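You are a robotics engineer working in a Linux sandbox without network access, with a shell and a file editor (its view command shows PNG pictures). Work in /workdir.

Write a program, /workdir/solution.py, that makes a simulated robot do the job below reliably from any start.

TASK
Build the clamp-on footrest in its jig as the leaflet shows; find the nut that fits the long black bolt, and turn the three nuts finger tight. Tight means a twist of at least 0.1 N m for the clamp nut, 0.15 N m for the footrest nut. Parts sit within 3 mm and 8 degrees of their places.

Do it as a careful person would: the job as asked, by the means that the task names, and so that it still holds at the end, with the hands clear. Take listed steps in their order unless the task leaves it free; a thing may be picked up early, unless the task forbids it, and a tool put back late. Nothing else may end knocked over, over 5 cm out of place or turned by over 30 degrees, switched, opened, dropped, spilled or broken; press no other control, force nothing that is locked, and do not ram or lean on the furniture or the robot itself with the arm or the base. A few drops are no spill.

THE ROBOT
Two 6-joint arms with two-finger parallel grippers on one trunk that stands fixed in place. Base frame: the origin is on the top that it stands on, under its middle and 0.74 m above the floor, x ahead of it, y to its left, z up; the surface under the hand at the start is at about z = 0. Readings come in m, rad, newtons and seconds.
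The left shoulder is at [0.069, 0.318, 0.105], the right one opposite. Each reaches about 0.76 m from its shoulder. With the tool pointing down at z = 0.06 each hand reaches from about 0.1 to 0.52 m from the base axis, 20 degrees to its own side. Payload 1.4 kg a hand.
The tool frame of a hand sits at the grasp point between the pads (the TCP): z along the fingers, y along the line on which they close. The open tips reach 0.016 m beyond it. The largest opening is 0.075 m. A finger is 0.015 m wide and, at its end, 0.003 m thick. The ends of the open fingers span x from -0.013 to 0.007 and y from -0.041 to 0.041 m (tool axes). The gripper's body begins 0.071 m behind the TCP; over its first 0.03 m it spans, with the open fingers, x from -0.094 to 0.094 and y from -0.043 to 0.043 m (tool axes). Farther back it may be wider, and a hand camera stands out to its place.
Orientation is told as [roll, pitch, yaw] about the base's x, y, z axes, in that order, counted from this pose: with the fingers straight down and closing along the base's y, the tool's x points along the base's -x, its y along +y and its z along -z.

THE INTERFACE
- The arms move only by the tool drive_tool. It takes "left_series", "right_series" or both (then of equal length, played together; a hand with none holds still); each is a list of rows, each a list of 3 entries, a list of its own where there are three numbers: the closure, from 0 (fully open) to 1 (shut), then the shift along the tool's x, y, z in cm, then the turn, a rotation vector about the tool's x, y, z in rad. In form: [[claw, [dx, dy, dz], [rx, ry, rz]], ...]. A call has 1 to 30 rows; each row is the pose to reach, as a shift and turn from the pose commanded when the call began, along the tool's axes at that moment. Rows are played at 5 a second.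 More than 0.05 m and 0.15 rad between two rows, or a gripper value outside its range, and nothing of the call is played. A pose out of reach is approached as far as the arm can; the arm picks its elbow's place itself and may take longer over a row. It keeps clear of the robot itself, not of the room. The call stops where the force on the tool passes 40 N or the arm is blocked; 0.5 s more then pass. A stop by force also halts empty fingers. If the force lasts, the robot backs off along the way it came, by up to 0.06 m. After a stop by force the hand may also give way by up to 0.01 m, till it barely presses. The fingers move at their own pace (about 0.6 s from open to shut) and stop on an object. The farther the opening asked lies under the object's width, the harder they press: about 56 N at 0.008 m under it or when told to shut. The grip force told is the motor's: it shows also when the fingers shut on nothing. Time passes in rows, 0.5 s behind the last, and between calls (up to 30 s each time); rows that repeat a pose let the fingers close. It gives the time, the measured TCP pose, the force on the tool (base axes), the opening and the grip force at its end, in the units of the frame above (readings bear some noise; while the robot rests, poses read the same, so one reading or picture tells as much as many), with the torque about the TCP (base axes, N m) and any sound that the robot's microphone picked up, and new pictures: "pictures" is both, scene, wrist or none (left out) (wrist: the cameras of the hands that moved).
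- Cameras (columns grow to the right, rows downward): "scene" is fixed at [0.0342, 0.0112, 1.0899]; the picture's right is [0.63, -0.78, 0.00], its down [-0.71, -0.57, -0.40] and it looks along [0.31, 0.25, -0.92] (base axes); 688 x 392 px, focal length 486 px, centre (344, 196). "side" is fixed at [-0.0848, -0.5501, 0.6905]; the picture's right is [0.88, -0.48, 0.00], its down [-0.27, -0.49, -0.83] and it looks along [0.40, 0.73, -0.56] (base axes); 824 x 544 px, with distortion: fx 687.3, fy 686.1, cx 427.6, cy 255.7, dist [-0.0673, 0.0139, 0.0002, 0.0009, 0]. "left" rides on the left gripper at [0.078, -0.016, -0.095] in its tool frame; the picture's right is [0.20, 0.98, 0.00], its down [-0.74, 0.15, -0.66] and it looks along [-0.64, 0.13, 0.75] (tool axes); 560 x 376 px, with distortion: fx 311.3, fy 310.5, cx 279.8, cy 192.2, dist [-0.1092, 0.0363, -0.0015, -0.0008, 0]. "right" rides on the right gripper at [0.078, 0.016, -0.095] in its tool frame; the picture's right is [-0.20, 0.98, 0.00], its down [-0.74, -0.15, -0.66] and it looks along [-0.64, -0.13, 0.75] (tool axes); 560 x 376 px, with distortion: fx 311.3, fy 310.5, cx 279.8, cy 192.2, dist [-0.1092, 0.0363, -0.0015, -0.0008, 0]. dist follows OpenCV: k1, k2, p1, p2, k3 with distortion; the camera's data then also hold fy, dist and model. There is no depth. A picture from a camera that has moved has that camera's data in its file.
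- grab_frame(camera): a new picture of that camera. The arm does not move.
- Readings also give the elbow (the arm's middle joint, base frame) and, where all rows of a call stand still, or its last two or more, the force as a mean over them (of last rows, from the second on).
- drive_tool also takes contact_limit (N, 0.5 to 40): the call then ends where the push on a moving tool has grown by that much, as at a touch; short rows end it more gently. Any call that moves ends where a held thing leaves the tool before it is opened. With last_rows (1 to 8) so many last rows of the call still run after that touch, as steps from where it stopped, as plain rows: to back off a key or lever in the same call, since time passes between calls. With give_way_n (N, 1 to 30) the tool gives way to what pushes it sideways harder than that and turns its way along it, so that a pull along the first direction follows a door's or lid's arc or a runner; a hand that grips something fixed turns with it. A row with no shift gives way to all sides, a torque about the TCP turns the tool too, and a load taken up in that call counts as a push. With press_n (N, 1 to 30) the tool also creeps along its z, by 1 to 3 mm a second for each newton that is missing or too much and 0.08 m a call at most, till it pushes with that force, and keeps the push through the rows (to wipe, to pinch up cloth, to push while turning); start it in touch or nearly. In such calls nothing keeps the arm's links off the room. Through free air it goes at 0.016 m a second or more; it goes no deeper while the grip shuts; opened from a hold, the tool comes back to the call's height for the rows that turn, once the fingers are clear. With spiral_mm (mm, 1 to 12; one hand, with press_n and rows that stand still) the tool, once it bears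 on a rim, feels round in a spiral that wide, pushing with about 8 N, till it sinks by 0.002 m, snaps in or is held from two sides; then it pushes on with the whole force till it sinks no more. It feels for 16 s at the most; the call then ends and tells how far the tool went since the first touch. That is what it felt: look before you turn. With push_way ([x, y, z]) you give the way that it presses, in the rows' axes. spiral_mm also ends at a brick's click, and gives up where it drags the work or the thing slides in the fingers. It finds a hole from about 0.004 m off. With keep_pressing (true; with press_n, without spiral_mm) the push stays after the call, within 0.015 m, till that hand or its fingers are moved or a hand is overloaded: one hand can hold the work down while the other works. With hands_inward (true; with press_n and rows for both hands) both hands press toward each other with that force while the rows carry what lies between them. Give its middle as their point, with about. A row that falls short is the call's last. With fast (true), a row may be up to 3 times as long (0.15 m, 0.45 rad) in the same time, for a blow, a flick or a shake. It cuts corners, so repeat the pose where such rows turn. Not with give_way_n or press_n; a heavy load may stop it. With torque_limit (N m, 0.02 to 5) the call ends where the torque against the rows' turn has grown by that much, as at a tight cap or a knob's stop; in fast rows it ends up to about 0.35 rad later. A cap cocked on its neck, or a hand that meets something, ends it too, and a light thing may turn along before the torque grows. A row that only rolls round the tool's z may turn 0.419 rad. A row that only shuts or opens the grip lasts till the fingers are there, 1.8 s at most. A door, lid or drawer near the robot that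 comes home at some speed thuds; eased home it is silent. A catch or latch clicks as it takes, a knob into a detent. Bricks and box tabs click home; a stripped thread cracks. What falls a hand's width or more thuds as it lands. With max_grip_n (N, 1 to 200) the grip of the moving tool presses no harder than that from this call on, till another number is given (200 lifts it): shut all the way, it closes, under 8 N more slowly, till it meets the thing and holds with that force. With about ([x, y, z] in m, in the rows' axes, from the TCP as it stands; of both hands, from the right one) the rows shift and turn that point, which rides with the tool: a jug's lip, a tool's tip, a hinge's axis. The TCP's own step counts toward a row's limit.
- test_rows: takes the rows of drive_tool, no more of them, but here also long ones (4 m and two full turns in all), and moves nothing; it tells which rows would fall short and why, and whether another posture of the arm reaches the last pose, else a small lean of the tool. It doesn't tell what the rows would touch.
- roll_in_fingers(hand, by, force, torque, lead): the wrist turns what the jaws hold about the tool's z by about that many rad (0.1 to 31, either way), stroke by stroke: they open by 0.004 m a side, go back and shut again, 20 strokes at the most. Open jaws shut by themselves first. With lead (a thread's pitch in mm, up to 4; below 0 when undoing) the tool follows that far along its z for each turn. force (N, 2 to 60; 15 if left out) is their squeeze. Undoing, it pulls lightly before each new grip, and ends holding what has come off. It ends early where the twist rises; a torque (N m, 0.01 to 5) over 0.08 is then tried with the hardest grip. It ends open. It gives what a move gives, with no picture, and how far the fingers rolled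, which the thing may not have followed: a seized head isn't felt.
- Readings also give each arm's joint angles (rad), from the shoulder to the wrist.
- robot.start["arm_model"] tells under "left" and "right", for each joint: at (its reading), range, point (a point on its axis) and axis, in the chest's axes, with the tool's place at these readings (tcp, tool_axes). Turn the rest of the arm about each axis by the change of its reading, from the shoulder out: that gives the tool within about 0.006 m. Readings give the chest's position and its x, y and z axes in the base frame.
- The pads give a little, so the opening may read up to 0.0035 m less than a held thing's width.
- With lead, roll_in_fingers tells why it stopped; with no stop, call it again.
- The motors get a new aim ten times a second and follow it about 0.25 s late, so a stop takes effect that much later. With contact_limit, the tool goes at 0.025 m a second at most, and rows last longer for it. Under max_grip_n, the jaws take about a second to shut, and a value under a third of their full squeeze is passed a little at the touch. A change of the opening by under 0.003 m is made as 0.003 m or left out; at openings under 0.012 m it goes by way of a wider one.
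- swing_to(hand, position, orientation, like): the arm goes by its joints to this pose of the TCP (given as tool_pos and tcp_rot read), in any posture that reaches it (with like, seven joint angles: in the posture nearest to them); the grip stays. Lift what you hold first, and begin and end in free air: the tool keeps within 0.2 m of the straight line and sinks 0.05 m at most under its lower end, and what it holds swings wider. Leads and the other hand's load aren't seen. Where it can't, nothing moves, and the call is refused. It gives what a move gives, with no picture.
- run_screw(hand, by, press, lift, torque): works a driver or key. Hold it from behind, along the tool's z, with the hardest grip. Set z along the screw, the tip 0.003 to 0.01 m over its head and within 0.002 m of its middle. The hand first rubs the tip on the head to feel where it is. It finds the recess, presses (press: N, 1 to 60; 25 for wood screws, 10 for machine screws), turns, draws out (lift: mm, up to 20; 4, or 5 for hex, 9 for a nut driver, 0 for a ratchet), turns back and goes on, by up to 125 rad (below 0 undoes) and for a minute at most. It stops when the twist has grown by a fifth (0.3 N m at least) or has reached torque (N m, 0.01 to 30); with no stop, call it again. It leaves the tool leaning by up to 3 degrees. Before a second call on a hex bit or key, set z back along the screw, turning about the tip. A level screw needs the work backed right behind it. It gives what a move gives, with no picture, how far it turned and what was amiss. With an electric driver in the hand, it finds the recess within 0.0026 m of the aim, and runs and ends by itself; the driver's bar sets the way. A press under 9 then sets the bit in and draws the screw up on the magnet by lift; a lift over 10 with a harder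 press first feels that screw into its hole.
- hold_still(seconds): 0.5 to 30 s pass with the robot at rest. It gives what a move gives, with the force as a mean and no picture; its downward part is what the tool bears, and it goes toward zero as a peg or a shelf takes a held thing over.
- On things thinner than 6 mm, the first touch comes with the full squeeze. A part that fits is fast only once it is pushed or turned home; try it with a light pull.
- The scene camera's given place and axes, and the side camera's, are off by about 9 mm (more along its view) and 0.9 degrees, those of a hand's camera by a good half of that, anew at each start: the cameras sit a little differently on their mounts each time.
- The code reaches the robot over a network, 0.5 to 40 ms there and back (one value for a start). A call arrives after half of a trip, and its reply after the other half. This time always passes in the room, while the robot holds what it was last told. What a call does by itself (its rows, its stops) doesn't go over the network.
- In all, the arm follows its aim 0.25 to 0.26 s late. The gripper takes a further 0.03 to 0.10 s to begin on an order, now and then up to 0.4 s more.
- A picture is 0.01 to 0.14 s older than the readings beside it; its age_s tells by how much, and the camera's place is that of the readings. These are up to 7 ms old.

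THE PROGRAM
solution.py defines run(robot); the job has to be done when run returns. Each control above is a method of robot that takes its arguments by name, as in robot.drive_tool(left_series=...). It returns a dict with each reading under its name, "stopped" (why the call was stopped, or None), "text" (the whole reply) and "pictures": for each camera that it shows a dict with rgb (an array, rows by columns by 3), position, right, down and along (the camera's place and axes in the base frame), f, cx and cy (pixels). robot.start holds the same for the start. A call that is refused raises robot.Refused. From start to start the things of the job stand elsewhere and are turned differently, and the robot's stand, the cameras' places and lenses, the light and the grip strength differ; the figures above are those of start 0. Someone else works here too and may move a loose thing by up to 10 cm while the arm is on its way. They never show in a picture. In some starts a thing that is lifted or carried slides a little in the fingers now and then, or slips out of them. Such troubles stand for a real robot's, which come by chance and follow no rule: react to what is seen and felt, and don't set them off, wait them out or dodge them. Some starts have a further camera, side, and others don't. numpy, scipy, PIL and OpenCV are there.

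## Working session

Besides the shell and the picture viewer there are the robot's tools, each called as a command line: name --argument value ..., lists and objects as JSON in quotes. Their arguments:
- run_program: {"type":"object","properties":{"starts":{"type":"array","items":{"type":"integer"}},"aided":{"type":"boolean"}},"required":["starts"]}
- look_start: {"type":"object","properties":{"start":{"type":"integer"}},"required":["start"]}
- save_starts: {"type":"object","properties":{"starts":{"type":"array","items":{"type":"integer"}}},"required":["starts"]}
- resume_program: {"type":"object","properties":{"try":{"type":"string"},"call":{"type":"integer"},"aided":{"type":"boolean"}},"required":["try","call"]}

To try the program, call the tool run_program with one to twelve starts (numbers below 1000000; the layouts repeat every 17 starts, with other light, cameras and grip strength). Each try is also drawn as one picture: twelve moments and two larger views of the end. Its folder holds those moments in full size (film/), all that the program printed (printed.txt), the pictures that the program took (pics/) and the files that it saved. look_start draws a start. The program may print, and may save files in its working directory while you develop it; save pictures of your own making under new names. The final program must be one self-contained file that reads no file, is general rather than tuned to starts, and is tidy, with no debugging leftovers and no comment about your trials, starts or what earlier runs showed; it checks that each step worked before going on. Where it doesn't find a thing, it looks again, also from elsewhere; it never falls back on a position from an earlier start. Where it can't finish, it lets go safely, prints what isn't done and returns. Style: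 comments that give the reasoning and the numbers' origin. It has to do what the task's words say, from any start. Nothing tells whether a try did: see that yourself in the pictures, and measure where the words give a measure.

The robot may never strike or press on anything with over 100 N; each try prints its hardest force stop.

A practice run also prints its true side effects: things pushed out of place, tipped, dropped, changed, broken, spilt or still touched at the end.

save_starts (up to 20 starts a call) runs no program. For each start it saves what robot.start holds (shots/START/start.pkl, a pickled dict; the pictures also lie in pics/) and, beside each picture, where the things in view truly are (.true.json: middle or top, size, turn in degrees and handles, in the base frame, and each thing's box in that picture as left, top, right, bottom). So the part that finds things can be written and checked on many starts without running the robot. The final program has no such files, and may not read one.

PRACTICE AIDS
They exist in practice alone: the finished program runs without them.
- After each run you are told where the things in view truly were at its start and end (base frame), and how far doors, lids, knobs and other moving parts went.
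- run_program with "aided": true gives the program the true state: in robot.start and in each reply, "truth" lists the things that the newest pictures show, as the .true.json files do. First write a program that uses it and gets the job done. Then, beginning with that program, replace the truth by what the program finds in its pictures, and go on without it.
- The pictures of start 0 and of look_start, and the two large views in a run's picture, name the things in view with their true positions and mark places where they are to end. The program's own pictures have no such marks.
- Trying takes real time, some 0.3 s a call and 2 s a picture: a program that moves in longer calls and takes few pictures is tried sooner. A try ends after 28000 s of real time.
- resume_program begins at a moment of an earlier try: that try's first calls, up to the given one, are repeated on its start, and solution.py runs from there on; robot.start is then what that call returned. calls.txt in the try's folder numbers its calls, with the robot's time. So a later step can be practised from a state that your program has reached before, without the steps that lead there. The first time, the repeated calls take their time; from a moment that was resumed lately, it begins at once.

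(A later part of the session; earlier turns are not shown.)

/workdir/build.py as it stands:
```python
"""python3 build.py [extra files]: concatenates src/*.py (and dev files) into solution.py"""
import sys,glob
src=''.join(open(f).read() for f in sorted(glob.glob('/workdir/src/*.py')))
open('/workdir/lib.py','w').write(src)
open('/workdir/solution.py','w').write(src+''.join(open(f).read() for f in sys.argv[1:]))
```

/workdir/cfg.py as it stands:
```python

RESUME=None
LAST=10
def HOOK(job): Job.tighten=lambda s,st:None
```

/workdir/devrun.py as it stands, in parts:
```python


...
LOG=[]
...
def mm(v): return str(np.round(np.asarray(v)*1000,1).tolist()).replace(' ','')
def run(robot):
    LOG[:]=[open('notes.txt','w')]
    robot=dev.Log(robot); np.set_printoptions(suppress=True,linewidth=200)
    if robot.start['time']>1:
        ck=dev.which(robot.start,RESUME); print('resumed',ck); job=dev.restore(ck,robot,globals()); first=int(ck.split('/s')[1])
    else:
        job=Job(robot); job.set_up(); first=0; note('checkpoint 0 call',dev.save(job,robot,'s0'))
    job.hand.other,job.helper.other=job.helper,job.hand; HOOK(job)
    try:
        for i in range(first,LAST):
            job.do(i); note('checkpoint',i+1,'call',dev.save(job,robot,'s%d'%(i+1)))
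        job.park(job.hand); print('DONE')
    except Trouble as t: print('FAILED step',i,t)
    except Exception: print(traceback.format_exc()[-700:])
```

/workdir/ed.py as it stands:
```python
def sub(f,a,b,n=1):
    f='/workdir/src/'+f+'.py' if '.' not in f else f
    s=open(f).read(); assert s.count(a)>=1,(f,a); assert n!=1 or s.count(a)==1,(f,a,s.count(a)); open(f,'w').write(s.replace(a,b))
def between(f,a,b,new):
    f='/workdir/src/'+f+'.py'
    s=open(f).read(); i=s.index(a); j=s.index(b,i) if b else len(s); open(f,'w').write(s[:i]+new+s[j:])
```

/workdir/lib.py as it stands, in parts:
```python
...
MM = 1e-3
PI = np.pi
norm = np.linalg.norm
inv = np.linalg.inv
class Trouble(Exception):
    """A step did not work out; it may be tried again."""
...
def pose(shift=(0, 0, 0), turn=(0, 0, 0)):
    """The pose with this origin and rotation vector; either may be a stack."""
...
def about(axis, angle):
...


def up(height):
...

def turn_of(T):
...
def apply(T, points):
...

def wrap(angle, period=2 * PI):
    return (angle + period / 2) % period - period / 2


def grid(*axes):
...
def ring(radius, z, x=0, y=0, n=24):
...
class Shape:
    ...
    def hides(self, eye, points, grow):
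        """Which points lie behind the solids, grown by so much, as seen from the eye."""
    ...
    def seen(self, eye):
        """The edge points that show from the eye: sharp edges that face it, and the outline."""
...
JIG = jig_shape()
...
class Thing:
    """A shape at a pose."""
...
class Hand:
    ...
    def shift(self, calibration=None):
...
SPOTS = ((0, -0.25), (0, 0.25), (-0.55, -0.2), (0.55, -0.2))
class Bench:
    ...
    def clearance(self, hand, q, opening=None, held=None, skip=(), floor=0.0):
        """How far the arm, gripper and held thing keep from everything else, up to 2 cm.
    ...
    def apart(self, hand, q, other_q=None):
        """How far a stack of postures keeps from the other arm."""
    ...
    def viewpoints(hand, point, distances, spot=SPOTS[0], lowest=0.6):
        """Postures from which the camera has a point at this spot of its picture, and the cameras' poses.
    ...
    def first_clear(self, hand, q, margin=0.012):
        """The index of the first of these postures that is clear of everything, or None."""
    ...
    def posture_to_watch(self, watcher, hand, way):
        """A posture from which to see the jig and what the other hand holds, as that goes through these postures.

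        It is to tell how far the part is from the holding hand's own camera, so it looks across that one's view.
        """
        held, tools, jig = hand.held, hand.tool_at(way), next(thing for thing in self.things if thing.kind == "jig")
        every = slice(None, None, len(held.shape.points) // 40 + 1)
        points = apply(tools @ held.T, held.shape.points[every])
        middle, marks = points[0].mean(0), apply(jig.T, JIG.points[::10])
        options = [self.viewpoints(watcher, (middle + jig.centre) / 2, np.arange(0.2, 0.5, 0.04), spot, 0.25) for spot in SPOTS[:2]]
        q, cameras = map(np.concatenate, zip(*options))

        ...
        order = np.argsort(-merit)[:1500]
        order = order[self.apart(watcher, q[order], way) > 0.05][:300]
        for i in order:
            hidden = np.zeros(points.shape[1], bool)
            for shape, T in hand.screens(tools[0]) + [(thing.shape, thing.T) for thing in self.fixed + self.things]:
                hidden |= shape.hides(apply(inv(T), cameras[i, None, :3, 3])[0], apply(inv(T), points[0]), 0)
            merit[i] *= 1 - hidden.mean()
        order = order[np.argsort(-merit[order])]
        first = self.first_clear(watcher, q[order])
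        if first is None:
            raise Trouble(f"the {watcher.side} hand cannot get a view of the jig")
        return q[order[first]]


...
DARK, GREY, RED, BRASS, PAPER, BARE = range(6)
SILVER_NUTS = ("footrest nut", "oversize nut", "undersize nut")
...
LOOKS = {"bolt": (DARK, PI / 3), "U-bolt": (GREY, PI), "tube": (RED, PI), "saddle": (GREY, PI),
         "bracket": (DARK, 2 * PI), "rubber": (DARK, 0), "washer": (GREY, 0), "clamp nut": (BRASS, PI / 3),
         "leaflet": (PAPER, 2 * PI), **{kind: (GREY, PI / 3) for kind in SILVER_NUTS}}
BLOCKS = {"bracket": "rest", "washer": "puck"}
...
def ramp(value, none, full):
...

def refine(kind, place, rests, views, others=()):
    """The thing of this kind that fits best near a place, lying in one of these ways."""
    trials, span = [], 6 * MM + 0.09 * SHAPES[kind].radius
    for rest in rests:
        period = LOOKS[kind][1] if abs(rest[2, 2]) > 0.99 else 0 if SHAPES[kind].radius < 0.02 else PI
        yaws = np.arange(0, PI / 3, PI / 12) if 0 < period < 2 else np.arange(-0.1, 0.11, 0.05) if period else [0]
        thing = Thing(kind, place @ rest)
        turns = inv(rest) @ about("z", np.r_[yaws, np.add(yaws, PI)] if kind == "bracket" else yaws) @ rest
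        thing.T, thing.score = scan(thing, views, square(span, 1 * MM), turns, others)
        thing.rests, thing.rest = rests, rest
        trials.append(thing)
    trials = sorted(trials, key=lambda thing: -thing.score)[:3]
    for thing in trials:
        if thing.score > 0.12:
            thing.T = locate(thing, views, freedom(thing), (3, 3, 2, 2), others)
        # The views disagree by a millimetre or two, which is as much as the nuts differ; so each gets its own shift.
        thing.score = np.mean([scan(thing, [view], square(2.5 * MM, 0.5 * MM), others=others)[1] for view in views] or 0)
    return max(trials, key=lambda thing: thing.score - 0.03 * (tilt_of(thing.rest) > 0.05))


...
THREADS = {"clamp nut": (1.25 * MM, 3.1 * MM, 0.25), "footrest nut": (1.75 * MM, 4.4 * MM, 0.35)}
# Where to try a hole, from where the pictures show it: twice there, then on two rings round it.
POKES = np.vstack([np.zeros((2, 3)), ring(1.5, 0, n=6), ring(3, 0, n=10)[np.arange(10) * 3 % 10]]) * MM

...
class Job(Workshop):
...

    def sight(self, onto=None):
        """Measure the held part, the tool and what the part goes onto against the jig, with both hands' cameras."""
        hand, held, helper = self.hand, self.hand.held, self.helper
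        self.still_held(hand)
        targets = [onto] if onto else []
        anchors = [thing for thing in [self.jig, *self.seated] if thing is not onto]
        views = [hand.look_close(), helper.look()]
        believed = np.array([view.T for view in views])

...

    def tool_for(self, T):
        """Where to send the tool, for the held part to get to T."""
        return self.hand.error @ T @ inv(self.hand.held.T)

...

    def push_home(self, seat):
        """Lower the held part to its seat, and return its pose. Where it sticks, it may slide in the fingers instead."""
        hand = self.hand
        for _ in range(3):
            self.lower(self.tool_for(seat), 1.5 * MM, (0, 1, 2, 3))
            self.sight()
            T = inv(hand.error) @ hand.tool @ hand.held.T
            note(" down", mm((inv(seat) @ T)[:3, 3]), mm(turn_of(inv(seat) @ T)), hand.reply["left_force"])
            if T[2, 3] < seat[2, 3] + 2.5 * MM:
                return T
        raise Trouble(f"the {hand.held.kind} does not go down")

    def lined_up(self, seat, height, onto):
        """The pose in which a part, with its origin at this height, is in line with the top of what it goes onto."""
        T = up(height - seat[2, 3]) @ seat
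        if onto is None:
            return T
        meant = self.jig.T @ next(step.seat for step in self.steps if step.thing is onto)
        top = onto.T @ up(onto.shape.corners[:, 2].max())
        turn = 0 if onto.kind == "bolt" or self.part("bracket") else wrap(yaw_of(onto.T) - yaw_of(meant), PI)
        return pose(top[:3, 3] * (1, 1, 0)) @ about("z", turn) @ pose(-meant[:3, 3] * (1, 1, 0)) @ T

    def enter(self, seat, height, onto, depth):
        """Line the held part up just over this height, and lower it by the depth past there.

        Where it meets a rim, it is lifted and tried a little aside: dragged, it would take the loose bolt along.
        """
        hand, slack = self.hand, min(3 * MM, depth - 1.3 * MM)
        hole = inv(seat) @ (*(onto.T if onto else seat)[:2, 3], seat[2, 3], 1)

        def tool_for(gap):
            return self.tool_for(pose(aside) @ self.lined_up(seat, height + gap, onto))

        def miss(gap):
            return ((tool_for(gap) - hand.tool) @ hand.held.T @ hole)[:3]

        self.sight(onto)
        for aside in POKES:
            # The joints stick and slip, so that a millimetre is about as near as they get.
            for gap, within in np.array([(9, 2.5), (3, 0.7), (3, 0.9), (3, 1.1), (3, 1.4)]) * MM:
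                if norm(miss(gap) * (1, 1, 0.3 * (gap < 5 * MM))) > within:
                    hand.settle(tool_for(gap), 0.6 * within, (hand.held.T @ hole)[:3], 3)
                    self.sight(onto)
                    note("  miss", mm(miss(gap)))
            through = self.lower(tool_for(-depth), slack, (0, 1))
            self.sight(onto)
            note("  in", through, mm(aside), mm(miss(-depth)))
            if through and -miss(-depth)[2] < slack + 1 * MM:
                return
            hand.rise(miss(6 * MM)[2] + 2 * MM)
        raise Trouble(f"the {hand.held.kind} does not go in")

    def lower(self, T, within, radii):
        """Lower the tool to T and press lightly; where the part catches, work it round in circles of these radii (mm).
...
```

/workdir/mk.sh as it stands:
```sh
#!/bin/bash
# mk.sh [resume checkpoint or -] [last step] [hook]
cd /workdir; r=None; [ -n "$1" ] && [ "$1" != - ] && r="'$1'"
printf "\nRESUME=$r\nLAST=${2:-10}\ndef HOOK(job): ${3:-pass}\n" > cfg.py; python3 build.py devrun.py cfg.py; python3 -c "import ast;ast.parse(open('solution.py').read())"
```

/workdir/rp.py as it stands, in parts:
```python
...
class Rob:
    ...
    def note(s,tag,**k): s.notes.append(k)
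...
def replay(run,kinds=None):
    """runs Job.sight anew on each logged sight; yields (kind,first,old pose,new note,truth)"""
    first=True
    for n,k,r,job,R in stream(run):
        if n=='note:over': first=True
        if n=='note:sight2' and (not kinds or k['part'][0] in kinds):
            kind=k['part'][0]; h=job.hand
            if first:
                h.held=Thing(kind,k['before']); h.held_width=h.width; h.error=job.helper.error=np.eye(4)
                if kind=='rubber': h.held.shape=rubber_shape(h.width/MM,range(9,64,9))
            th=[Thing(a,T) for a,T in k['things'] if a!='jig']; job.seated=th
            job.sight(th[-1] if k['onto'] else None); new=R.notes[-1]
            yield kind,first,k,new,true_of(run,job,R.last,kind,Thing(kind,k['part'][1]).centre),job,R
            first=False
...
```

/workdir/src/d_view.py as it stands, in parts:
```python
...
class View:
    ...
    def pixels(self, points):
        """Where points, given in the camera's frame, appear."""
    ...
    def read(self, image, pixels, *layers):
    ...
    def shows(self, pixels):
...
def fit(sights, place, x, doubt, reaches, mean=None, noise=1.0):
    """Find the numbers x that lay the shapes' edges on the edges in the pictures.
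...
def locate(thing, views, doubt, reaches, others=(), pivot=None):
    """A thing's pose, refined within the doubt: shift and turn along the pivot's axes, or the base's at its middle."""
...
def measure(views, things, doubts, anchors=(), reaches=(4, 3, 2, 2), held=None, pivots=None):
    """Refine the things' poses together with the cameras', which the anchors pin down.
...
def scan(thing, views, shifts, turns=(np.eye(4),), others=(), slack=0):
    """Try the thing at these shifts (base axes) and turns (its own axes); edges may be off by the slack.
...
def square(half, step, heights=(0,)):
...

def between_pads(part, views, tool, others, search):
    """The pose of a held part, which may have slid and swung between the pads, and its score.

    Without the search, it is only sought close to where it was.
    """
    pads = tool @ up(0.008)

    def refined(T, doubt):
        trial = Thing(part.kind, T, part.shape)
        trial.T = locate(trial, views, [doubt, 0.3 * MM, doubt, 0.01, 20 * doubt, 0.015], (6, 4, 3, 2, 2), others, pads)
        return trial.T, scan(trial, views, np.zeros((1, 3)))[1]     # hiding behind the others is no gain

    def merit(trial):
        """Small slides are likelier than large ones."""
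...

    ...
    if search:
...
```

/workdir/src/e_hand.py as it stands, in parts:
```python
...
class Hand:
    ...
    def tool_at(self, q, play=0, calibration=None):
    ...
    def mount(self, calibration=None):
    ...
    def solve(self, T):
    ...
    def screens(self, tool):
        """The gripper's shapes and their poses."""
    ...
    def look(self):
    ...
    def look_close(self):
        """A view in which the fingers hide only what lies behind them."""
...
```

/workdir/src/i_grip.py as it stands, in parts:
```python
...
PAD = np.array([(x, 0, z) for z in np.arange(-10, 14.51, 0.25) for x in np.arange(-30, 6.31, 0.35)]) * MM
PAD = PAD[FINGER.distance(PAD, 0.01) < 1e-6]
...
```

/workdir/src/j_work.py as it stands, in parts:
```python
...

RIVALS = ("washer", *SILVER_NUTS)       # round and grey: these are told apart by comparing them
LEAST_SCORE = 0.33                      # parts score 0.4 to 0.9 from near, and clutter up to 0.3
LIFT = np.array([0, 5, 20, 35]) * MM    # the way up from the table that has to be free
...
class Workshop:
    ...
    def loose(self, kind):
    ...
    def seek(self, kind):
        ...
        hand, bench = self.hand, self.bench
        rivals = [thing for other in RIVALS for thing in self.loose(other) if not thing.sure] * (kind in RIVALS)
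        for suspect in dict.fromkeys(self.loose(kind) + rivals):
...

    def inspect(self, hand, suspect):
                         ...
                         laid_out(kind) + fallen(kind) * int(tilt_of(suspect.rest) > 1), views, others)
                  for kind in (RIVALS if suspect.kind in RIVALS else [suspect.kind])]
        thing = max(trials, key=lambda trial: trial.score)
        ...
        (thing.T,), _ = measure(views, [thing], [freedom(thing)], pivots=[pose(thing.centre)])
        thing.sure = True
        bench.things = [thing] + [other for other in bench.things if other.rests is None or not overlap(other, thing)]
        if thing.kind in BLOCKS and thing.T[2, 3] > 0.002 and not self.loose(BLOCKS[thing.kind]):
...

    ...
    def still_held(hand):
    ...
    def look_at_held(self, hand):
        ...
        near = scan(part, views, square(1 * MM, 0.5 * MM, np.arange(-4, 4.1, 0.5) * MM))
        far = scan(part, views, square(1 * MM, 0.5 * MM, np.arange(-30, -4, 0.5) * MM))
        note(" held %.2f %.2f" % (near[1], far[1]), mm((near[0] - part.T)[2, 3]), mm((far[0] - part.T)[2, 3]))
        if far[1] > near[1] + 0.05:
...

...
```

View /workdir/v/a.png

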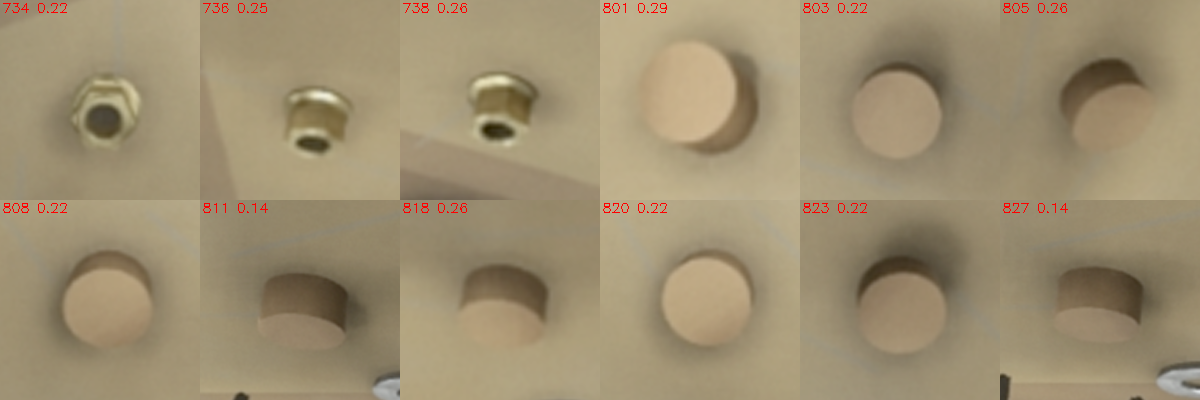

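```bash
cd /workdir; python3 - <<'E'
from ed import *
# --- between_pads moves to the grips section
between('d_view','def between_pads(',None,'')
s=open('src/d_view.py').read().rstrip()+'\n'; open('src/d_view.py','w').write(s)
open('src/i_grip.py','a').write('''

def still_gripped(part, tool, width, shifts):
    """Those of the shifts that leave some of a held part between the pads."""
    pad = apply(tool, PAD[::37] + (0, width / 2, 0))
    distance = part.shape.distance(apply(inv(part.T), (pad - shifts[:, None]).reshape(-1, 3)), 0.01)
    return shifts[(distance.reshape(len(shifts), -1).min(1) < 2.5 * MM) | (norm(shifts, axis=1) < 2 * MM)]


def between_pads(part, views, tool, width, others, touching):
    """The pose of a held part, which may have slid and swung between the pads; only upward if it touches something."""
    pads = tool @ up(0.008)

    def refined(T):
        trial = Thing(part.kind, T, part.shape)
        trial.T = locate(trial, views, [2 * MM, 0.3 * MM, 2 * MM, 0.01, 0.04, 0.015], (5, 4, 3, 2, 2), others, pads)
        return trial.T, scan(trial, views, np.zeros((1, 3)))[1]     # hiding behind the others is no gain

    def merit(trial):
        """Scores vary by 0.05 or so. Only a clearly better fit proves a slide, and small slides are the likelier."""
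        slide = norm(apply(trial[0], part.shape.points) - apply(part.T, part.shape.points), axis=1).mean()
        return trial[1] - 0.08 * ramp(slide, 3 * MM, 7 * MM) - 3 * slide

    shifts = grid(np.arange(-30, 30.1, 1.2), [0], np.arange(-18, 30.1, 1.2)) @ tool[:3, :3].T * MM
    shifts = still_gripped(part, tool, width, shifts[shifts[:, 2] > (-2 * MM if touching else -1)])
    swings = inv(part.T) @ pads @ about("y", np.arange(-0.45, 0.46, 0.03)) @ inv(pads) @ part.T
    rough = [scan(part, views, shifts, [swing], slack=1.2 * MM) for swing in swings]
    return max([refined(T) for T in [part.T] + [T for T, _ in sorted(rough, key=merit)[-5:]]], key=merit)[0]
''')
between('k_job','    def sight(','    def tool_for(','''    def sight(self, onto=None, touching=False):
        """Measure the held part, the tool and what the part goes onto against the jig, with both hands' cameras."""
        hand, held, helper = self.hand, self.hand.held, self.helper
        self.still_held(hand)
        targets = [onto] if onto else []
        anchors = [thing for thing in [self.jig, *self.seated] if thing is not onto]
        doubts = [[0.5 * MM, 0.3 * MM, 0.5 * MM, 0.01, 0.01, 0.015]] + [[0.3 * MM] * 2 + [0] + [0.005] * 3] * len(targets)
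        views = [hand.look_close(), helper.look()]
        believed = np.array([view.T for view in views])
        cameras = inv([hand.error, helper.error]) @ believed
        # The part is first taken to be where it was, and is only sought elsewhere if that fits worse than it did.
        for search in (False, True):
            views[0].T, views[1].T = cameras
            tool = cameras[0] @ inv(hand.mount())
            views[1].screens = hand.screens(inv(cameras[1]) @ tool)
            part = Thing(held.kind, tool @ held.T, held.shape)
            if search:
                part.T = between_pads(part, views, tool, hand.width, anchors + targets, touching)
            poses, cameras = measure(views, [part, *targets], doubts, anchors, (6, 5, 4, 3, 2, 2)[2 * search:], part,
                                     [tool @ up(0.008)] + [thing.T for thing in targets])
            part.T, views[0].T, views[1].T = poses[0], *cameras
            score = scan(part, views, np.zeros((1, 3)))[1]
            if 0 < held.score < score + 0.05:
                break
        before = held.T
        held.T, held.score = hand.mount() @ inv(cameras[0]) @ part.T, score
        if onto:
            onto.T = poses[1]
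        hand.error, helper.error = believed @ inv(cameras)
        note(" sight %.2f" % held.score, "S" * int(search), mm((held.T - before)[:3, 3]), mm(turn_of(held.T @ inv(before))), "arm", mm((hand.error @ poses[0] - poses[0])[:3, 3]), mm((helper.error @ poses[0] - poses[0])[:3, 3]))
        self.robot.note("sight2", before=before, believed=believed, width=hand.width, score=held.score, onto=bool(onto), touching=touching, cameras=cameras, part=(part.kind, poses[0]), things=[(t.kind, t.T) for t in anchors + targets], mount=hand.mount())

''')
between('k_job','    def push_home(','    def lined_up(','''    def push_home(self, seat):
        """Lower the held part to its seat, or as near as the fingers can follow it, and return its pose."""
        hand = self.hand
        for _ in range(2):
            goals = up(np.arange(0, 0.01, 1 * MM)) @ seat
            free = self.bench.clearance(hand, hand.solve(goals @ inv(hand.held.T))) > -0.5 * MM
            goal = goals[free.argmax()]
            self.lower(self.tool_for(goal), 2 * MM, (0, 1, 2))
            self.sight(touching=True)
            T = inv(hand.error) @ hand.tool @ hand.held.T
            note(" down", free.argmax(), mm((inv(seat) @ T)[:3, 3]), mm(turn_of(inv(seat) @ T)), hand.reply["left_force"])
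            if T[2, 3] < goal[2, 3] + 3 * MM:
                break
        if T[2, 3] > seat[2, 3] + 12 * MM:       # over less, it slides home when it is let go
            raise Trouble(f"the {hand.held.kind} does not go down")
        return T

''')
sub('k_job','''            through = self.lower(tool_for(-depth), slack, (0, 1))
            self.sight(onto)
''','''            through = self.lower(tool_for(-depth), slack, (0, 1))
            self.sight(onto, touching=True)
''')
sub('k_job','''# Where to try a hole, from where the pictures show it: twice there, then on two rings round it.
POKES = np.vstack([np.zeros((2, 3)), ring(1.5, 0, n=6), ring(3, 0, n=10)[np.arange(10) * 3 % 10]]) * MM''','''# Where to try a hole, from where the pictures show it: twice there, then on a ring round it.
POKES = np.vstack([np.zeros((2, 3)), ring(1.7, 0, n=7)[np.arange(7) * 3 % 7]]) * MM''')
# --- watcher
between('f_plan','        It is to tell how far','        first = self.first_clear(watcher','''        It is to tell how far the part is from the holding hand's own camera. So the best view is the
        one in which the part's edges would move the most if it slid along that camera's rays.
        """
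        held, tools, jig = hand.held, hand.tool_at(way), next(thing for thing in self.things if thing.kind == "jig")
        part, theirs = tools[0] @ held.T, (tools[0] @ hand.mount())[:3, 3]
        points = apply(tools @ held.T, held.shape.points[::len(held.shape.points) // 40 + 1])
        middle, marks = points[0].mean(0), apply(jig.T, JIG.points[::10])
        options = [self.viewpoints(watcher, (middle + jig.centre) / 2, np.arange(0.2, 0.5, 0.04), spot, 0.25) for spot in SPOTS[:2]]
        q, cameras = map(np.concatenate, zip(*options))

        def shown(points):
            local = apply(inv(cameras), points.reshape(-1, 3))
            return (watcher.sample.shows(watcher.sample.pixels(local)) & (local[..., 2] > 0.1)).mean(1)

        eyes = cameras[:, :3, 3]
        merit = shown(points) ** 2 * shown(marks) / norm(eyes - middle, axis=1)
        order = np.argsort(-merit * norm(np.cross(unit(eyes - middle), theirs - middle), axis=1))[:1500]
        order = order[self.apart(watcher, q[order], way) > 0.05]
        order = order[:900:len(order) // 500 + 1]
        for i in order:
            k = held.shape.seen(apply(inv(part), eyes[None, i])[0])[::3]
            at = apply(part, held.shape.points[k])
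            moves = (unit(np.cross(at - eyes[i], held.shape.tangents[k] @ part[:3, :3].T)) * unit(at - theirs)).sum(1)
            for shape, T in hand.screens(tools[0]) + [(thing.shape, thing.T) for thing in self.fixed + self.things]:
                moves *= ~shape.hides(apply(inv(T), eyes[None, i])[0], apply(inv(T), at), 0)
            merit[i] *= norm(moves)
        order = order[np.argsort(-merit[order])]
''')
sub('a_geom','def wrap(','''def unit(vectors):
    return vectors / (norm(vectors, axis=-1, keepdims=True) + 1e-12)


def wrap(''')
# --- inspection
sub('h_find','''        # The views disagree by a millimetre or two, which is as much as the nuts differ; so each gets its own shift.
        thing.score = np.mean([scan(thing, [view], square(2.5 * MM, 0.5 * MM), others=others)[1] for view in views] or 0)
''','''        thing.score = agreement(thing, views, others)
''')
sub('h_find','def refine(','''def agreement(thing, views, others):
    """A thing's score. The views disagree by as much as the nuts differ in size, so each gets its own shift."""
    return np.mean([scan(thing, [view], square(3 * MM, 0.5 * MM), others=others)[1] for view in views] or 0)


def refine(''')
sub('h_find','''"leaflet": (PAPER, 2 * PI), **''','''"puck": (BRASS, 0), "leaflet": (PAPER, 2 * PI), **''')
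sub('j_work','''RIVALS = ("washer", *SILVER_NUTS)       # round and grey: these are told apart by comparing them
''','''# Things of much the same size and colour are told apart by comparing how well each would fit.
RIVALS = {kind: group for group in (("washer", *SILVER_NUTS), ("clamp nut", "puck")) for kind in group}
''')
sub('j_work','''[thing for other in RIVALS for thing in self.loose(other) if not thing.sure] * (kind in RIVALS)''','''[thing for other in RIVALS.get(kind, ()) for thing in self.loose(other) if thing.rests and not thing.sure]''')
sub('j_work','(RIVALS if suspect.kind in RIVALS else [suspect.kind])]','RIVALS.get(suspect.kind, [suspect.kind])]')
sub('j_work','''        thing.sure = True
''','''        if LOOKS[thing.kind][1] == PI / 3 and abs(thing.T[2, 2]) > 0.99:      # a hexagon's turn shows only faintly
            thing.T = max(thing.T @ about("z", np.arange(-PI / 6, PI / 6, PI / 48)),
                          key=lambda T: agreement(Thing(thing.kind, T), views, others))
        thing.sure = True
''')
sub('j_work','''        far = scan(part, views, square(1 * MM, 0.5 * MM, np.arange(-30, -4, 0.5) * MM))
''','''        far = scan(part, views, still_gripped(part, hand.tool, hand.width, square(1 * MM, 0.5 * MM, np.arange(-30, 0, 0.5) * MM)))
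''')
sub('rp.py',"job.sight(th[-1] if k['onto'] else None)","job.sight(th[-1] if k['onto'] else None,k.get('touching',False))")
E
./mk.sh - 10 "Job.tighten=lambda s,st:None"; time python3 t4.py "[1,3]"
```

```text
1 14s L [2.4 0.9 0.7 0.5 1.9 3.9] R [0.6 0.8 1.5 1.3 1.3 3.6] bo 33/51 U- 36/73 tu 32/68 sa 41/45 br 35/47 cl 35/52 cl 33/66 ru 29/72 wa 32/92 fo 28/70
3 15s L [2.3 1.  0.8 0.4 1.8 3.8] R [0.8 1.5 2.2 1.3 1.3 3.9] bo 33/80 U- 33/81 tu 28/60 sa 28/78 br 29/95 cl 35/62 cl 33/73 ru 28/92 wa 32/92 fo 29/86
real	0m29.574s
user	0m29.963s
sys	0m0.460s
```

```bash
cd /workdir; sed -i "s/    job.hand.other,job.helper.other=job.helper,job.hand; HOOK(job)/    HOOK(job)/" devrun.py; ./mk.sh
```

```text
(no output)
```

run_program --starts '[41,42,43,44,45,46]' --aided true

```text
start 41: the program ran to its end; ended at 2213 s after 951 calls; force stops 0; side effects: none; picture: runs/022_start41/film.png
truly, at the start (base frame, m): clamp u-bolt middle [0.233, 0.585, 0.033], turned -90.0 degrees; long black footrest bolt middle [0.19, 0.564, 0.053], turned -81.0 degrees; crash bar tube middle [0.123, 0.575, 0.014], turned -177.0 degrees; clamp saddle middle [0.15, 0.468, 0.007], turned -82.0 degrees; footrest bracket middle [0.241, 0.318, 0.003], turned -94.0 degrees; footrest rubber middle [0.461, 0.526, 0.036], turned 162.0 degrees; footrest washer middle [0.47, 0.308, 0.002], turned -119.0 degrees; clamp nut middle [0.268, 0.172, 0.006], turned -163.0 degrees; clamp nut middle [0.394, 0.168, 0.006], turned 97.0 degrees; footrest nut middle [0.451, 0.24, 0.007], turned -169.0 degrees; oversize nut middle [0.313, 0.305, 0.008], turned -50.0 degrees; undersize nut middle [0.313, 0.245, 0.007], turned -70.0 degrees; small bezel middle [0.338, 0.097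, 0.007], turned -90.0 degrees; leaflet middle [0.607, -0.155, 0.133], turned -90.0 degrees; warning bulb middle [0.223, -0.15, 0.016], turned -90.0 degrees; friction plate middle [0.408, -0.535, 0.012], turned -90.0 degrees
truly, at the end (base frame, m): clamp u-bolt middle [0.348, 0.459, 0.043], turned -90.0 degrees; long black footrest bolt middle [0.348, 0.388, 0.099], turned -95.0 degrees; crash bar tube middle [0.348, 0.459, 0.034], turned 90.0 degrees; clamp saddle middle [0.349, 0.459, 0.049], turned -90.0 degrees; footrest bracket middle [0.349, 0.433, 0.059], turned -90.0 degrees; footrest rubber middle [0.348, 0.388, 0.098], turned 84.0 degrees; footrest washer middle [0.348, 0.388, 0.135], turned 162.0 degrees; clamp nut middle [0.348, 0.441, 0.067], turned -161.0 degrees; clamp nut middle [0.348, 0.479, 0.067], turned 45.0 degrees; footrest nut middle [0.348, 0.388, 0.144], turned -69.0 degrees; friction plate middle [0.275, -0.535, 0.012], turned -90.0 degrees; friction plate middle [0.142, -0.535, 0.012], turned -90.0 degrees; friction plate middle [0.408, -0.535, 0.012], turned -90.0 degrees; oversize nut middle [0.313, 0.305, 0.008], turned -50.0 degrees; lifter plate middle [0.138, -0.646, 0.013], turned -90.0 degrees; undersize nut middle [0.313, 0.245, 0.007], turned -70.0 degrees
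DONE

start 42: the program ran to its end; ended at 2398 s after 1099 calls; force stops 0; side effects: none; picture: runs/022_start42/film.png
truly, at the start (base frame, m): clamp u-bolt middle [0.233, 0.285, 0.033], turned -90.0 degrees; long black footrest bolt middle [0.2, 0.35, 0.053], turned -104.0 degrees; crash bar tube middle [0.462, 0.234, 0.014], turned -175.0 degrees; clamp saddle middle [0.323, 0.368, 0.007], turned 6.0 degrees; footrest bracket middle [0.229, 0.13, 0.013], turned -99.0 degrees; footrest rubber middle [0.465, 0.381, 0.036], turned 129.0 degrees; footrest washer middle [0.475, -0.014, 0.002], turned -97.0 degrees; clamp nut middle [0.269, 0.236, 0.006], turned -27.0 degrees; clamp nut middle [0.258, -0.056, 0.006], turned 112.0 degrees; footrest nut middle [0.482, 0.13, 0.007], turned -38.0 degrees; large bezel middle [0.343, -0.285, 0.007], turned -90.0 degrees; small bezel middle [0.338, -0.203, 0.007], turned -90.0 degrees; speedometer middle [0.25, -0.29, 0.013], turned -90.0 degrees; fuel gauge middle [0.25, -0.211, 0.013], turned -90.0 degrees; warning bulb middle [0.223, -0.366, 0.016], turned -90.0 degrees; warning bulb middle [0.223, -0.408, 0.016], turned -90.0 degrees
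truly, at the end (base frame, m): clamp u-bolt middle [0.348, 0.16, 0.043], turned -90.0 degrees; long black footrest bolt middle [0.348, 0.088, 0.099], turned 148.0 degrees; crash bar tube middle [0.348, 0.16, 0.034], turned 90.0 degrees; clamp saddle middle [0.348, 0.16, 0.049], turned -90.0 degrees; footrest bracket middle [0.348, 0.133, 0.059], turned -90.0 degrees; footrest rubber middle [0.349, 0.088, 0.098], turned 25.0 degrees; footrest washer middle [0.349, 0.088, 0.135], turned -118.0 degrees; clamp nut middle [0.348, 0.179, 0.067], turned -15.0 degrees; clamp nut middle [0.348, 0.141, 0.067], turned 34.0 degrees; footrest nut middle [0.348, 0.088, 0.144], turned -124.0 degrees; warning bulb middle [0.223, -0.45, 0.016], turned -90.0 degrees; warning bulb middle [0.223, -0.408, 0.016], turned -90.0 degrees; warning bulb middle [0.223, -0.366, 0.016], turned -90.0 degrees; speedometer middle [0.25, -0.29, 0.013], turned -90.0 degrees; large bezel middle [0.343, -0.285, 0.007], turned -90.0 degrees; fuel gauge middle [0.25, -0.211, 0.013], turned -90.0 degrees
truly, parts that move: light switch rocker turns from -7 (shut) to 7 (open) degrees: 7 at the start, 7 to 7 on the way, 7 at the end
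TROUBLE the left hand has come down on something
DONE

start 43: the program ran to its end; ended at 738 s after 327 calls; force stops 0; side effects: fr saddle is still touched; picture: runs/022_start43/film.png
truly, at the start (base frame, m): clamp u-bolt middle [0.233, 0.285, 0.033], turned -90.0 degrees; long black footrest bolt middle [0.148, 0.335, 0.053], turned -119.0 degrees; crash bar tube middle [0.447, 0.186, 0.014], turned 9.0 degrees; clamp saddle middle [0.358, 0.345, 0.007], turned 158.0 degrees; footrest bracket middle [0.211, 0.049, 0.009], turned -94.0 degrees; footrest rubber middle [0.265, 0.391, 0.036], turned 131.0 degrees; footrest washer middle [0.382, -0.003, 0.008], turned -90.0 degrees; clamp nut middle [0.451, 0.097, 0.006], turned -62.0 degrees; clamp nut middle [0.349, -0.116, 0.006], turned 9.0 degrees; footrest nut middle [0.453, -0.125, 0.007], turned -40.0 degrees; large bezel middle [0.343, -0.285, 0.007], turned -90.0 degrees; small bezel middle [0.338, -0.203, 0.007], turned -90.0 degrees; speedometer middle [0.25, -0.29, 0.013], turned -90.0 degrees; fuel gauge middle [0.25, -0.211, 0.013], turned -90.0 degrees; leaflet middle [0.607, -0.455, 0.133], turned -90.0 degrees; leaflet middle [0.605, 0.128, 0.133], turned -93.0 degrees
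truly, at the end (base frame, m): clamp u-bolt middle [0.348, 0.16, 0.043], turned -90.0 degrees; long black footrest bolt middle [0.348, 0.088, 0.099], turned 148.0 degrees; crash bar tube middle [0.349, 0.16, 0.034], turned 89.0 degrees; clamp saddle middle [0.346, 0.163, 0.221], turned 90.0 degrees; footrest bracket middle [0.211, 0.049, 0.009], turned -94.0 degrees; footrest rubber middle [0.265, 0.391, 0.036], turned 131.0 degrees; footrest washer middle [0.382, -0.003, 0.008], turned -90.0 degrees; clamp nut middle [0.451, 0.097, 0.006], turned -62.0 degrees; clamp nut middle [0.349, -0.116, 0.006], turned 9.0 degrees; footrest nut middle [0.453, -0.125, 0.007], turned -40.0 degrees; speedometer middle [0.25, -0.29, 0.013], turned -90.0 degrees; oversize nut middle [0.313, 0.005, 0.008], turned -50.0 degrees; large bezel middle [0.343, -0.285, 0.007], turned -90.0 degrees; leaflet middle [0.605, 0.128, 0.133], turned -93.0 degrees; undersize nut middle [0.313, -0.055, 0.007], turned -70.0 degrees; fuel gauge middle [0.25, -0.211, 0.013], turned -90.0 degrees
truly, parts that move: door lever turns from 0 (shut) to 40 (open) degrees: -0 at the start, -0 to -0 on the way, -0 at the end
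TROUBLE the left arm stopped: out of reach
TROUBLE the saddle does not go down
TROUBLE there is no place to put the saddle down
TROUBLE there is no place to put the saddle down
FAILED step 3 there is no place to put the saddle down

start 44: the program ran to its end; ended at 2346 s after 1086 calls; force stops 0; side effects: none; picture: runs/022_start44/film.png
truly, at the start (base frame, m): clamp u-bolt middle [0.183, 0.235, 0.033], turned -90.0 degrees; long black footrest bolt middle [0.268, 0.298, 0.053], turned -87.0 degrees; crash bar tube middle [0.073, 0.109, 0.014], turned -127.0 degrees; clamp saddle middle [0.354, 0.31, 0.007], turned 133.0 degrees; footrest bracket middle [0.178, 0.052, 0.012], turned -108.0 degrees; footrest rubber middle [0.33, 0.172, 0.036], turned 145.0 degrees; footrest washer middle [0.336, -0.104, 0.002], turned -88.0 degrees; clamp nut middle [0.27, 0.199, 0.006], turned 162.0 degrees; clamp nut middle [0.156, -0.092, 0.006], turned -141.0 degrees; footrest nut middle [0.457, -0.151, 0.007], turned -95.0 degrees; large bezel middle [0.293, -0.335, 0.007], turned -90.0 degrees; small bezel middle [0.288, -0.253, 0.007], turned -90.0 degrees; leaflet middle [0.517, 0.148, 0.133], turned -92.0 degrees; fuel gauge middle [0.2, -0.261, 0.013], turned -90.0 degrees; speedometer middle [0.2, -0.34, 0.013], turned -90.0 degrees; undersize nut middle [0.263, -0.105, 0.007], turned -70.0 degrees
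truly, at the end (base frame, m): clamp u-bolt middle [0.298, 0.11, 0.043], turned -91.0 degrees; long black footrest bolt middle [0.298, 0.038, 0.099], turned -155.0 degrees; crash bar tube middle [0.299, 0.11, 0.034], turned -90.0 degrees; clamp saddle middle [0.298, 0.11, 0.049], turned 90.0 degrees; footrest bracket middle [0.298, 0.083, 0.059], turned -91.0 degrees; footrest rubber middle [0.298, 0.037, 0.098], turned 39.0 degrees; footrest washer middle [0.298, 0.037, 0.135], turned -138.0 degrees; clamp nut middle [0.298, 0.129, 0.067], turned 93.0 degrees; clamp nut middle [0.297, 0.091, 0.067], turned -141.0 degrees; footrest nut middle [0.298, 0.038, 0.144], turned -53.0 degrees; warning bulb middle [0.173, -0.416, 0.016], turned -90.0 degrees; speedometer middle [0.2, -0.34, 0.013], turned -90.0 degrees; large bezel middle [0.293, -0.335, 0.007], turned -90.0 degrees; fuel gauge middle [0.2, -0.261, 0.013], turned -90.0 degrees; small bezel middle [0.288, -0.253, 0.007], turned -90.0 degrees; leaflet middle [0.557, -0.505, 0.133], turned -90.0 degrees
DONE

start 45: the program ran to its end; ended at 2314 s after 1059 calls; force stops 0; side effects: none; picture: runs/022_start45/film.png
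truly, at the start (base frame, m): clamp u-bolt middle [0.233, 0.285, 0.033], turned -90.0 degrees; long black footrest bolt middle [0.19, 0.361, 0.053], turned -107.0 degrees; crash bar tube middle [0.119, 0.081, 0.014], turned -28.0 degrees; clamp saddle middle [0.468, 0.18, 0.007], turned -72.0 degrees; footrest bracket middle [0.242, 0.046, 0.009], turned -76.0 degrees; footrest rubber middle [0.285, 0.376, 0.036], turned 148.0 degrees; footrest washer middle [0.417, -0.033, 0.002], turned -103.0 degrees; clamp nut middle [0.194, 0.201, 0.006], turned -80.0 degrees; clamp nut middle [0.286, -0.14, 0.006], turned -169.0 degrees; footrest nut middle [0.2, -0.052, 0.007], turned -62.0 degrees; large bezel middle [0.343, -0.285, 0.007], turned -90.0 degrees; small bezel middle [0.338, -0.203, 0.007], turned -90.0 degrees; speedometer middle [0.25, -0.29, 0.013], turned -90.0 degrees; fuel gauge middle [0.25, -0.211, 0.013], turned -90.0 degrees; warning bulb middle [0.223, -0.366, 0.016], turned -90.0 degrees; warning bulb middle [0.223, -0.408, 0.016], turned -90.0 degrees
truly, at the end (base frame, m): clamp u-bolt middle [0.348, 0.16, 0.043], turned -91.0 degrees; long black footrest bolt middle [0.348, 0.088, 0.099], turned -155.0 degrees; crash bar tube middle [0.348, 0.16, 0.034], turned 90.0 degrees; clamp saddle middle [0.348, 0.16, 0.049], turned -90.0 degrees; footrest bracket middle [0.348, 0.133, 0.059], turned -90.0 degrees; footrest rubber middle [0.348, 0.087, 0.098], turned 121.0 degrees; footrest washer middle [0.348, 0.087, 0.135], turned -53.0 degrees; clamp nut middle [0.348, 0.141, 0.067], turned -73.0 degrees; clamp nut middle [0.349, 0.179, 0.067], turned 40.0 degrees; footrest nut middle [0.348, 0.088, 0.144], turned 51.0 degrees; warning bulb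 middle [0.223, -0.45, 0.016], turned -90.0 degrees; warning bulb middle [0.223, -0.408, 0.016], turned -90.0 degrees; warning bulb middle [0.223, -0.366, 0.016], turned -90.0 degrees; speedometer middle [0.25, -0.29, 0.013], turned -90.0 degrees; large bezel middle [0.343, -0.285, 0.007], turned -90.0 degrees; fuel gauge middle [0.25, -0.211, 0.013], turned -90.0 degrees
DONE

start 46: the program ran to its end; ended at 1625 s after 1714 calls; force stops 0; side effects: none; picture: runs/022_start46/film.png
truly, at the start (base frame, m): clamp u-bolt middle [0.233, 0.285, 0.033], turned -90.0 degrees; long black footrest bolt middle [0.277, 0.351, 0.053], turned -89.0 degrees; crash bar tube middle [0.231, 0.226, 0.014], turned 94.0 degrees; clamp saddle middle [0.081, 0.172, 0.007], turned -135.0 degrees; footrest bracket middle [0.204, 0.071, 0.01], turned -79.0 degrees; footrest rubber middle [0.347, 0.347, 0.036], turned 85.0 degrees; footrest washer middle [0.398, -0.054, 0.002], turned -90.0 degrees; clamp nut middle [0.321, -0.133, 0.006], turned -18.0 degrees; clamp nut middle [0.406, -0.13, 0.006], turned 10.0 degrees; footrest nut middle [0.447, -0.05, 0.007], turned 163.0 degrees; large bezel middle [0.343, -0.285, 0.007], turned -90.0 degrees; small bezel middle [0.338, -0.203, 0.007], turned -90.0 degrees; speedometer middle [0.25, -0.29, 0.013], turned -90.0 degrees; fuel gauge middle [0.25, -0.211, 0.013], turned -90.0 degrees; leaflet middle [0.607, -0.455, 0.133], turned -90.0 degrees; undersize nut middle [0.313, -0.055, 0.007], turned -70.0 degrees
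truly, at the end (base frame, m): clamp u-bolt middle [0.348, 0.16, 0.042], turned -90.0 degrees; long black footrest bolt middle [0.348, 0.088, 0.099], turned 150.0 degrees; crash bar tube middle [0.349, 0.16, 0.034], turned 90.0 degrees; clamp saddle middle [0.348, 0.16, 0.049], turned -90.0 degrees; footrest bracket middle [0.204, 0.071, 0.01], turned -79.0 degrees; footrest rubber middle [0.347, 0.347, 0.036], turned 85.0 degrees; footrest washer middle [0.398, -0.054, 0.002], turned -90.0 degrees; clamp nut middle [0.321, -0.133, 0.006], turned -18.0 degrees; clamp nut middle [0.406, -0.13, 0.006], turned 10.0 degrees; footrest nut middle [0.447, -0.05, 0.007], turned 163.0 degrees; oversize nut middle [0.313, 0.005, 0.008], turned -50.0 degrees; undersize nut middle [0.313, -0.055, 0.007], turned -70.0 degrees; fuel gauge middle [0.25, -0.211, 0.013], turned -90.0 degrees; small bezel middle [0.338, -0.203, 0.007], turned -90.0 degrees; speedometer middle [0.25, -0.29, 0.013], turned -90.0 degrees; large bezel middle [0.343, -0.285, 0.007], turned -90.0 degrees
truly, parts that move: door lever turns from 0 (shut) to 40 (open) degrees: -0 at the start, -0 to -0 on the way, -0 at the end
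TROUBLE the bracket is out of reach
TROUBLE the bracket is out of reach
TROUBLE the bracket is out of reach
FAILED step 4 the bracket is out of reach
```

```bash
cd /workdir; sed -n '/checkpoint 3/,$p' runs/022_start43/notes.txt | cut -c1-150; echo; sed -n '/checkpoint 4/,$p' runs/022_start46/notes.txt | cut -c1-150; grep -B4 TROUBLE runs/022_start42/notes.txt | cut -c1-150
```

```text
checkpoint 3 call 261
inspect saddle 3 [0.71] saddle [358.8,345.9,0.0] 0.0
saddle plan 0.01 pitch -0.2 [-0.0,-2.8,18.4]
 over 0.71 [-0.5,1.5,0.0]
 at [-0.8,0.0,-0.2]
 held 0.61 0.60 0.0 -0.5
 sight 0.63 S [0.2,0.0,-0.6] [-1.4,14.1,0.7] arm [-0.2,0.7,-0.4] [-0.4,0.4,-1.6]
 sight 0.58 S [-0.1,0.0,0.1] [-2.1,-5.2,-3.7] arm [-0.1,1.8,-0.4] [-0.9,0.4,-1.4]
  miss [-0.2,1.6,-0.2]
 sight 0.57  [-0.0,0.0,0.1] [0.1,1.7,0.9] arm [-0.8,0.4,-0.1] [-0.8,0.4,-1.4]
  miss [-0.2,-1.9,1.0]
 sight 0.60  [0.0,0.0,-0.0] [-0.9,-0.1,-1.5] arm [-0.4,1.2,-0.4] [-0.4,0.3,-1.5]
  miss [0.0,0.4,-0.6]
 sight 0.62  [-0.0,-0.0,0.1] [1.1,1.9,1.5] arm [-0.5,1.9,-0.1] [-0.5,0.2,-1.6]
  in True [0.0,0.0,0.0] [-0.7,0.6,1.3]
  caught [0.6,-0.4,11.5] 0 [1.0, -1.1, 12.1]
  caught [0.6,0.2,11.4] 1 [2.4, -0.7, 11.9]
  caught [0.6,0.2,11.1] 2 [1.8, 0.1, 11.2]
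 sight 0.74 S [-9.6,-0.0,-19.6] [3.5,458.6,5.6] arm [-0.9,-0.2,-0.4] [0.2,0.1,-1.5]
 down 0 [-2.3,5.8,32.3] [-441.3,-4.2,-5.1] [0.7, 0.5, 8.8]
  caught [-2.9,2.0,11.8] 0 [1.9, -0.7, 6.4]
  caught [-2.7,1.4,11.7] 1 [-0.2, 0.6, 10.8]
  caught [-2.1,1.8,11.6] 2 [-2.1, -0.3, 9.4]
 sight 0.48 S [1.6,0.0,0.6] [3.2,133.2,-0.2] arm [0.0,1.2,-0.6] [-0.3,0.1,-1.8]
 down 0 [-1.8,-0.2,32.1] [-431.4,2.7,-7.8] [-0.6, 0.6, 12.2]
TROUBLE the saddle does not go down
TROUBLE there is no place to put the saddle down
TROUBLE there is no place to put the saddle down

checkpoint 4 call 311
inspect bracket 3 [0.81] bracket [201.1,72.0,9.0] 0.54
rest 0.23 [-41.6,-37.0]
inspect bracket 3 [0.8] bracket [201.1,69.2,6.5] 0.53
rest 0.33 [-41.4,-33.0]
TROUBLE the bracket is out of reach
inspect bracket 3 [0.81] bracket [201.5,71.9,8.3] 0.55
inspect bracket 3 [0.81] bracket [201.5,67.4,8.1] 0.54
TROUBLE the bracket is out of reach
inspect bracket 3 [0.79] bracket [200.7,72.6,10.7] 0.55
inspect bracket 3 [0.8] bracket [202.8,68.7,8.6] 0.55
TROUBLE the bracket is out of reach
  miss [0.9,-0.0,-1.1]
 sight 0.79  [-0.0,-0.0,0.0] [-0.6,-1.2,0.8] arm [-0.1,0.6,0.0] [0.8,-0.9,-0.1]
  in True [0.0,0.0,0.0] [-1.9,4.8,-1.5]
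 sight 0.79  [0.0,-0.0,-0.0] [-0.3,0.1,0.4] arm [-0.1,0.5,0.1] [0.8,-0.9,-0.2]
TROUBLE the left hand has come down on something
```

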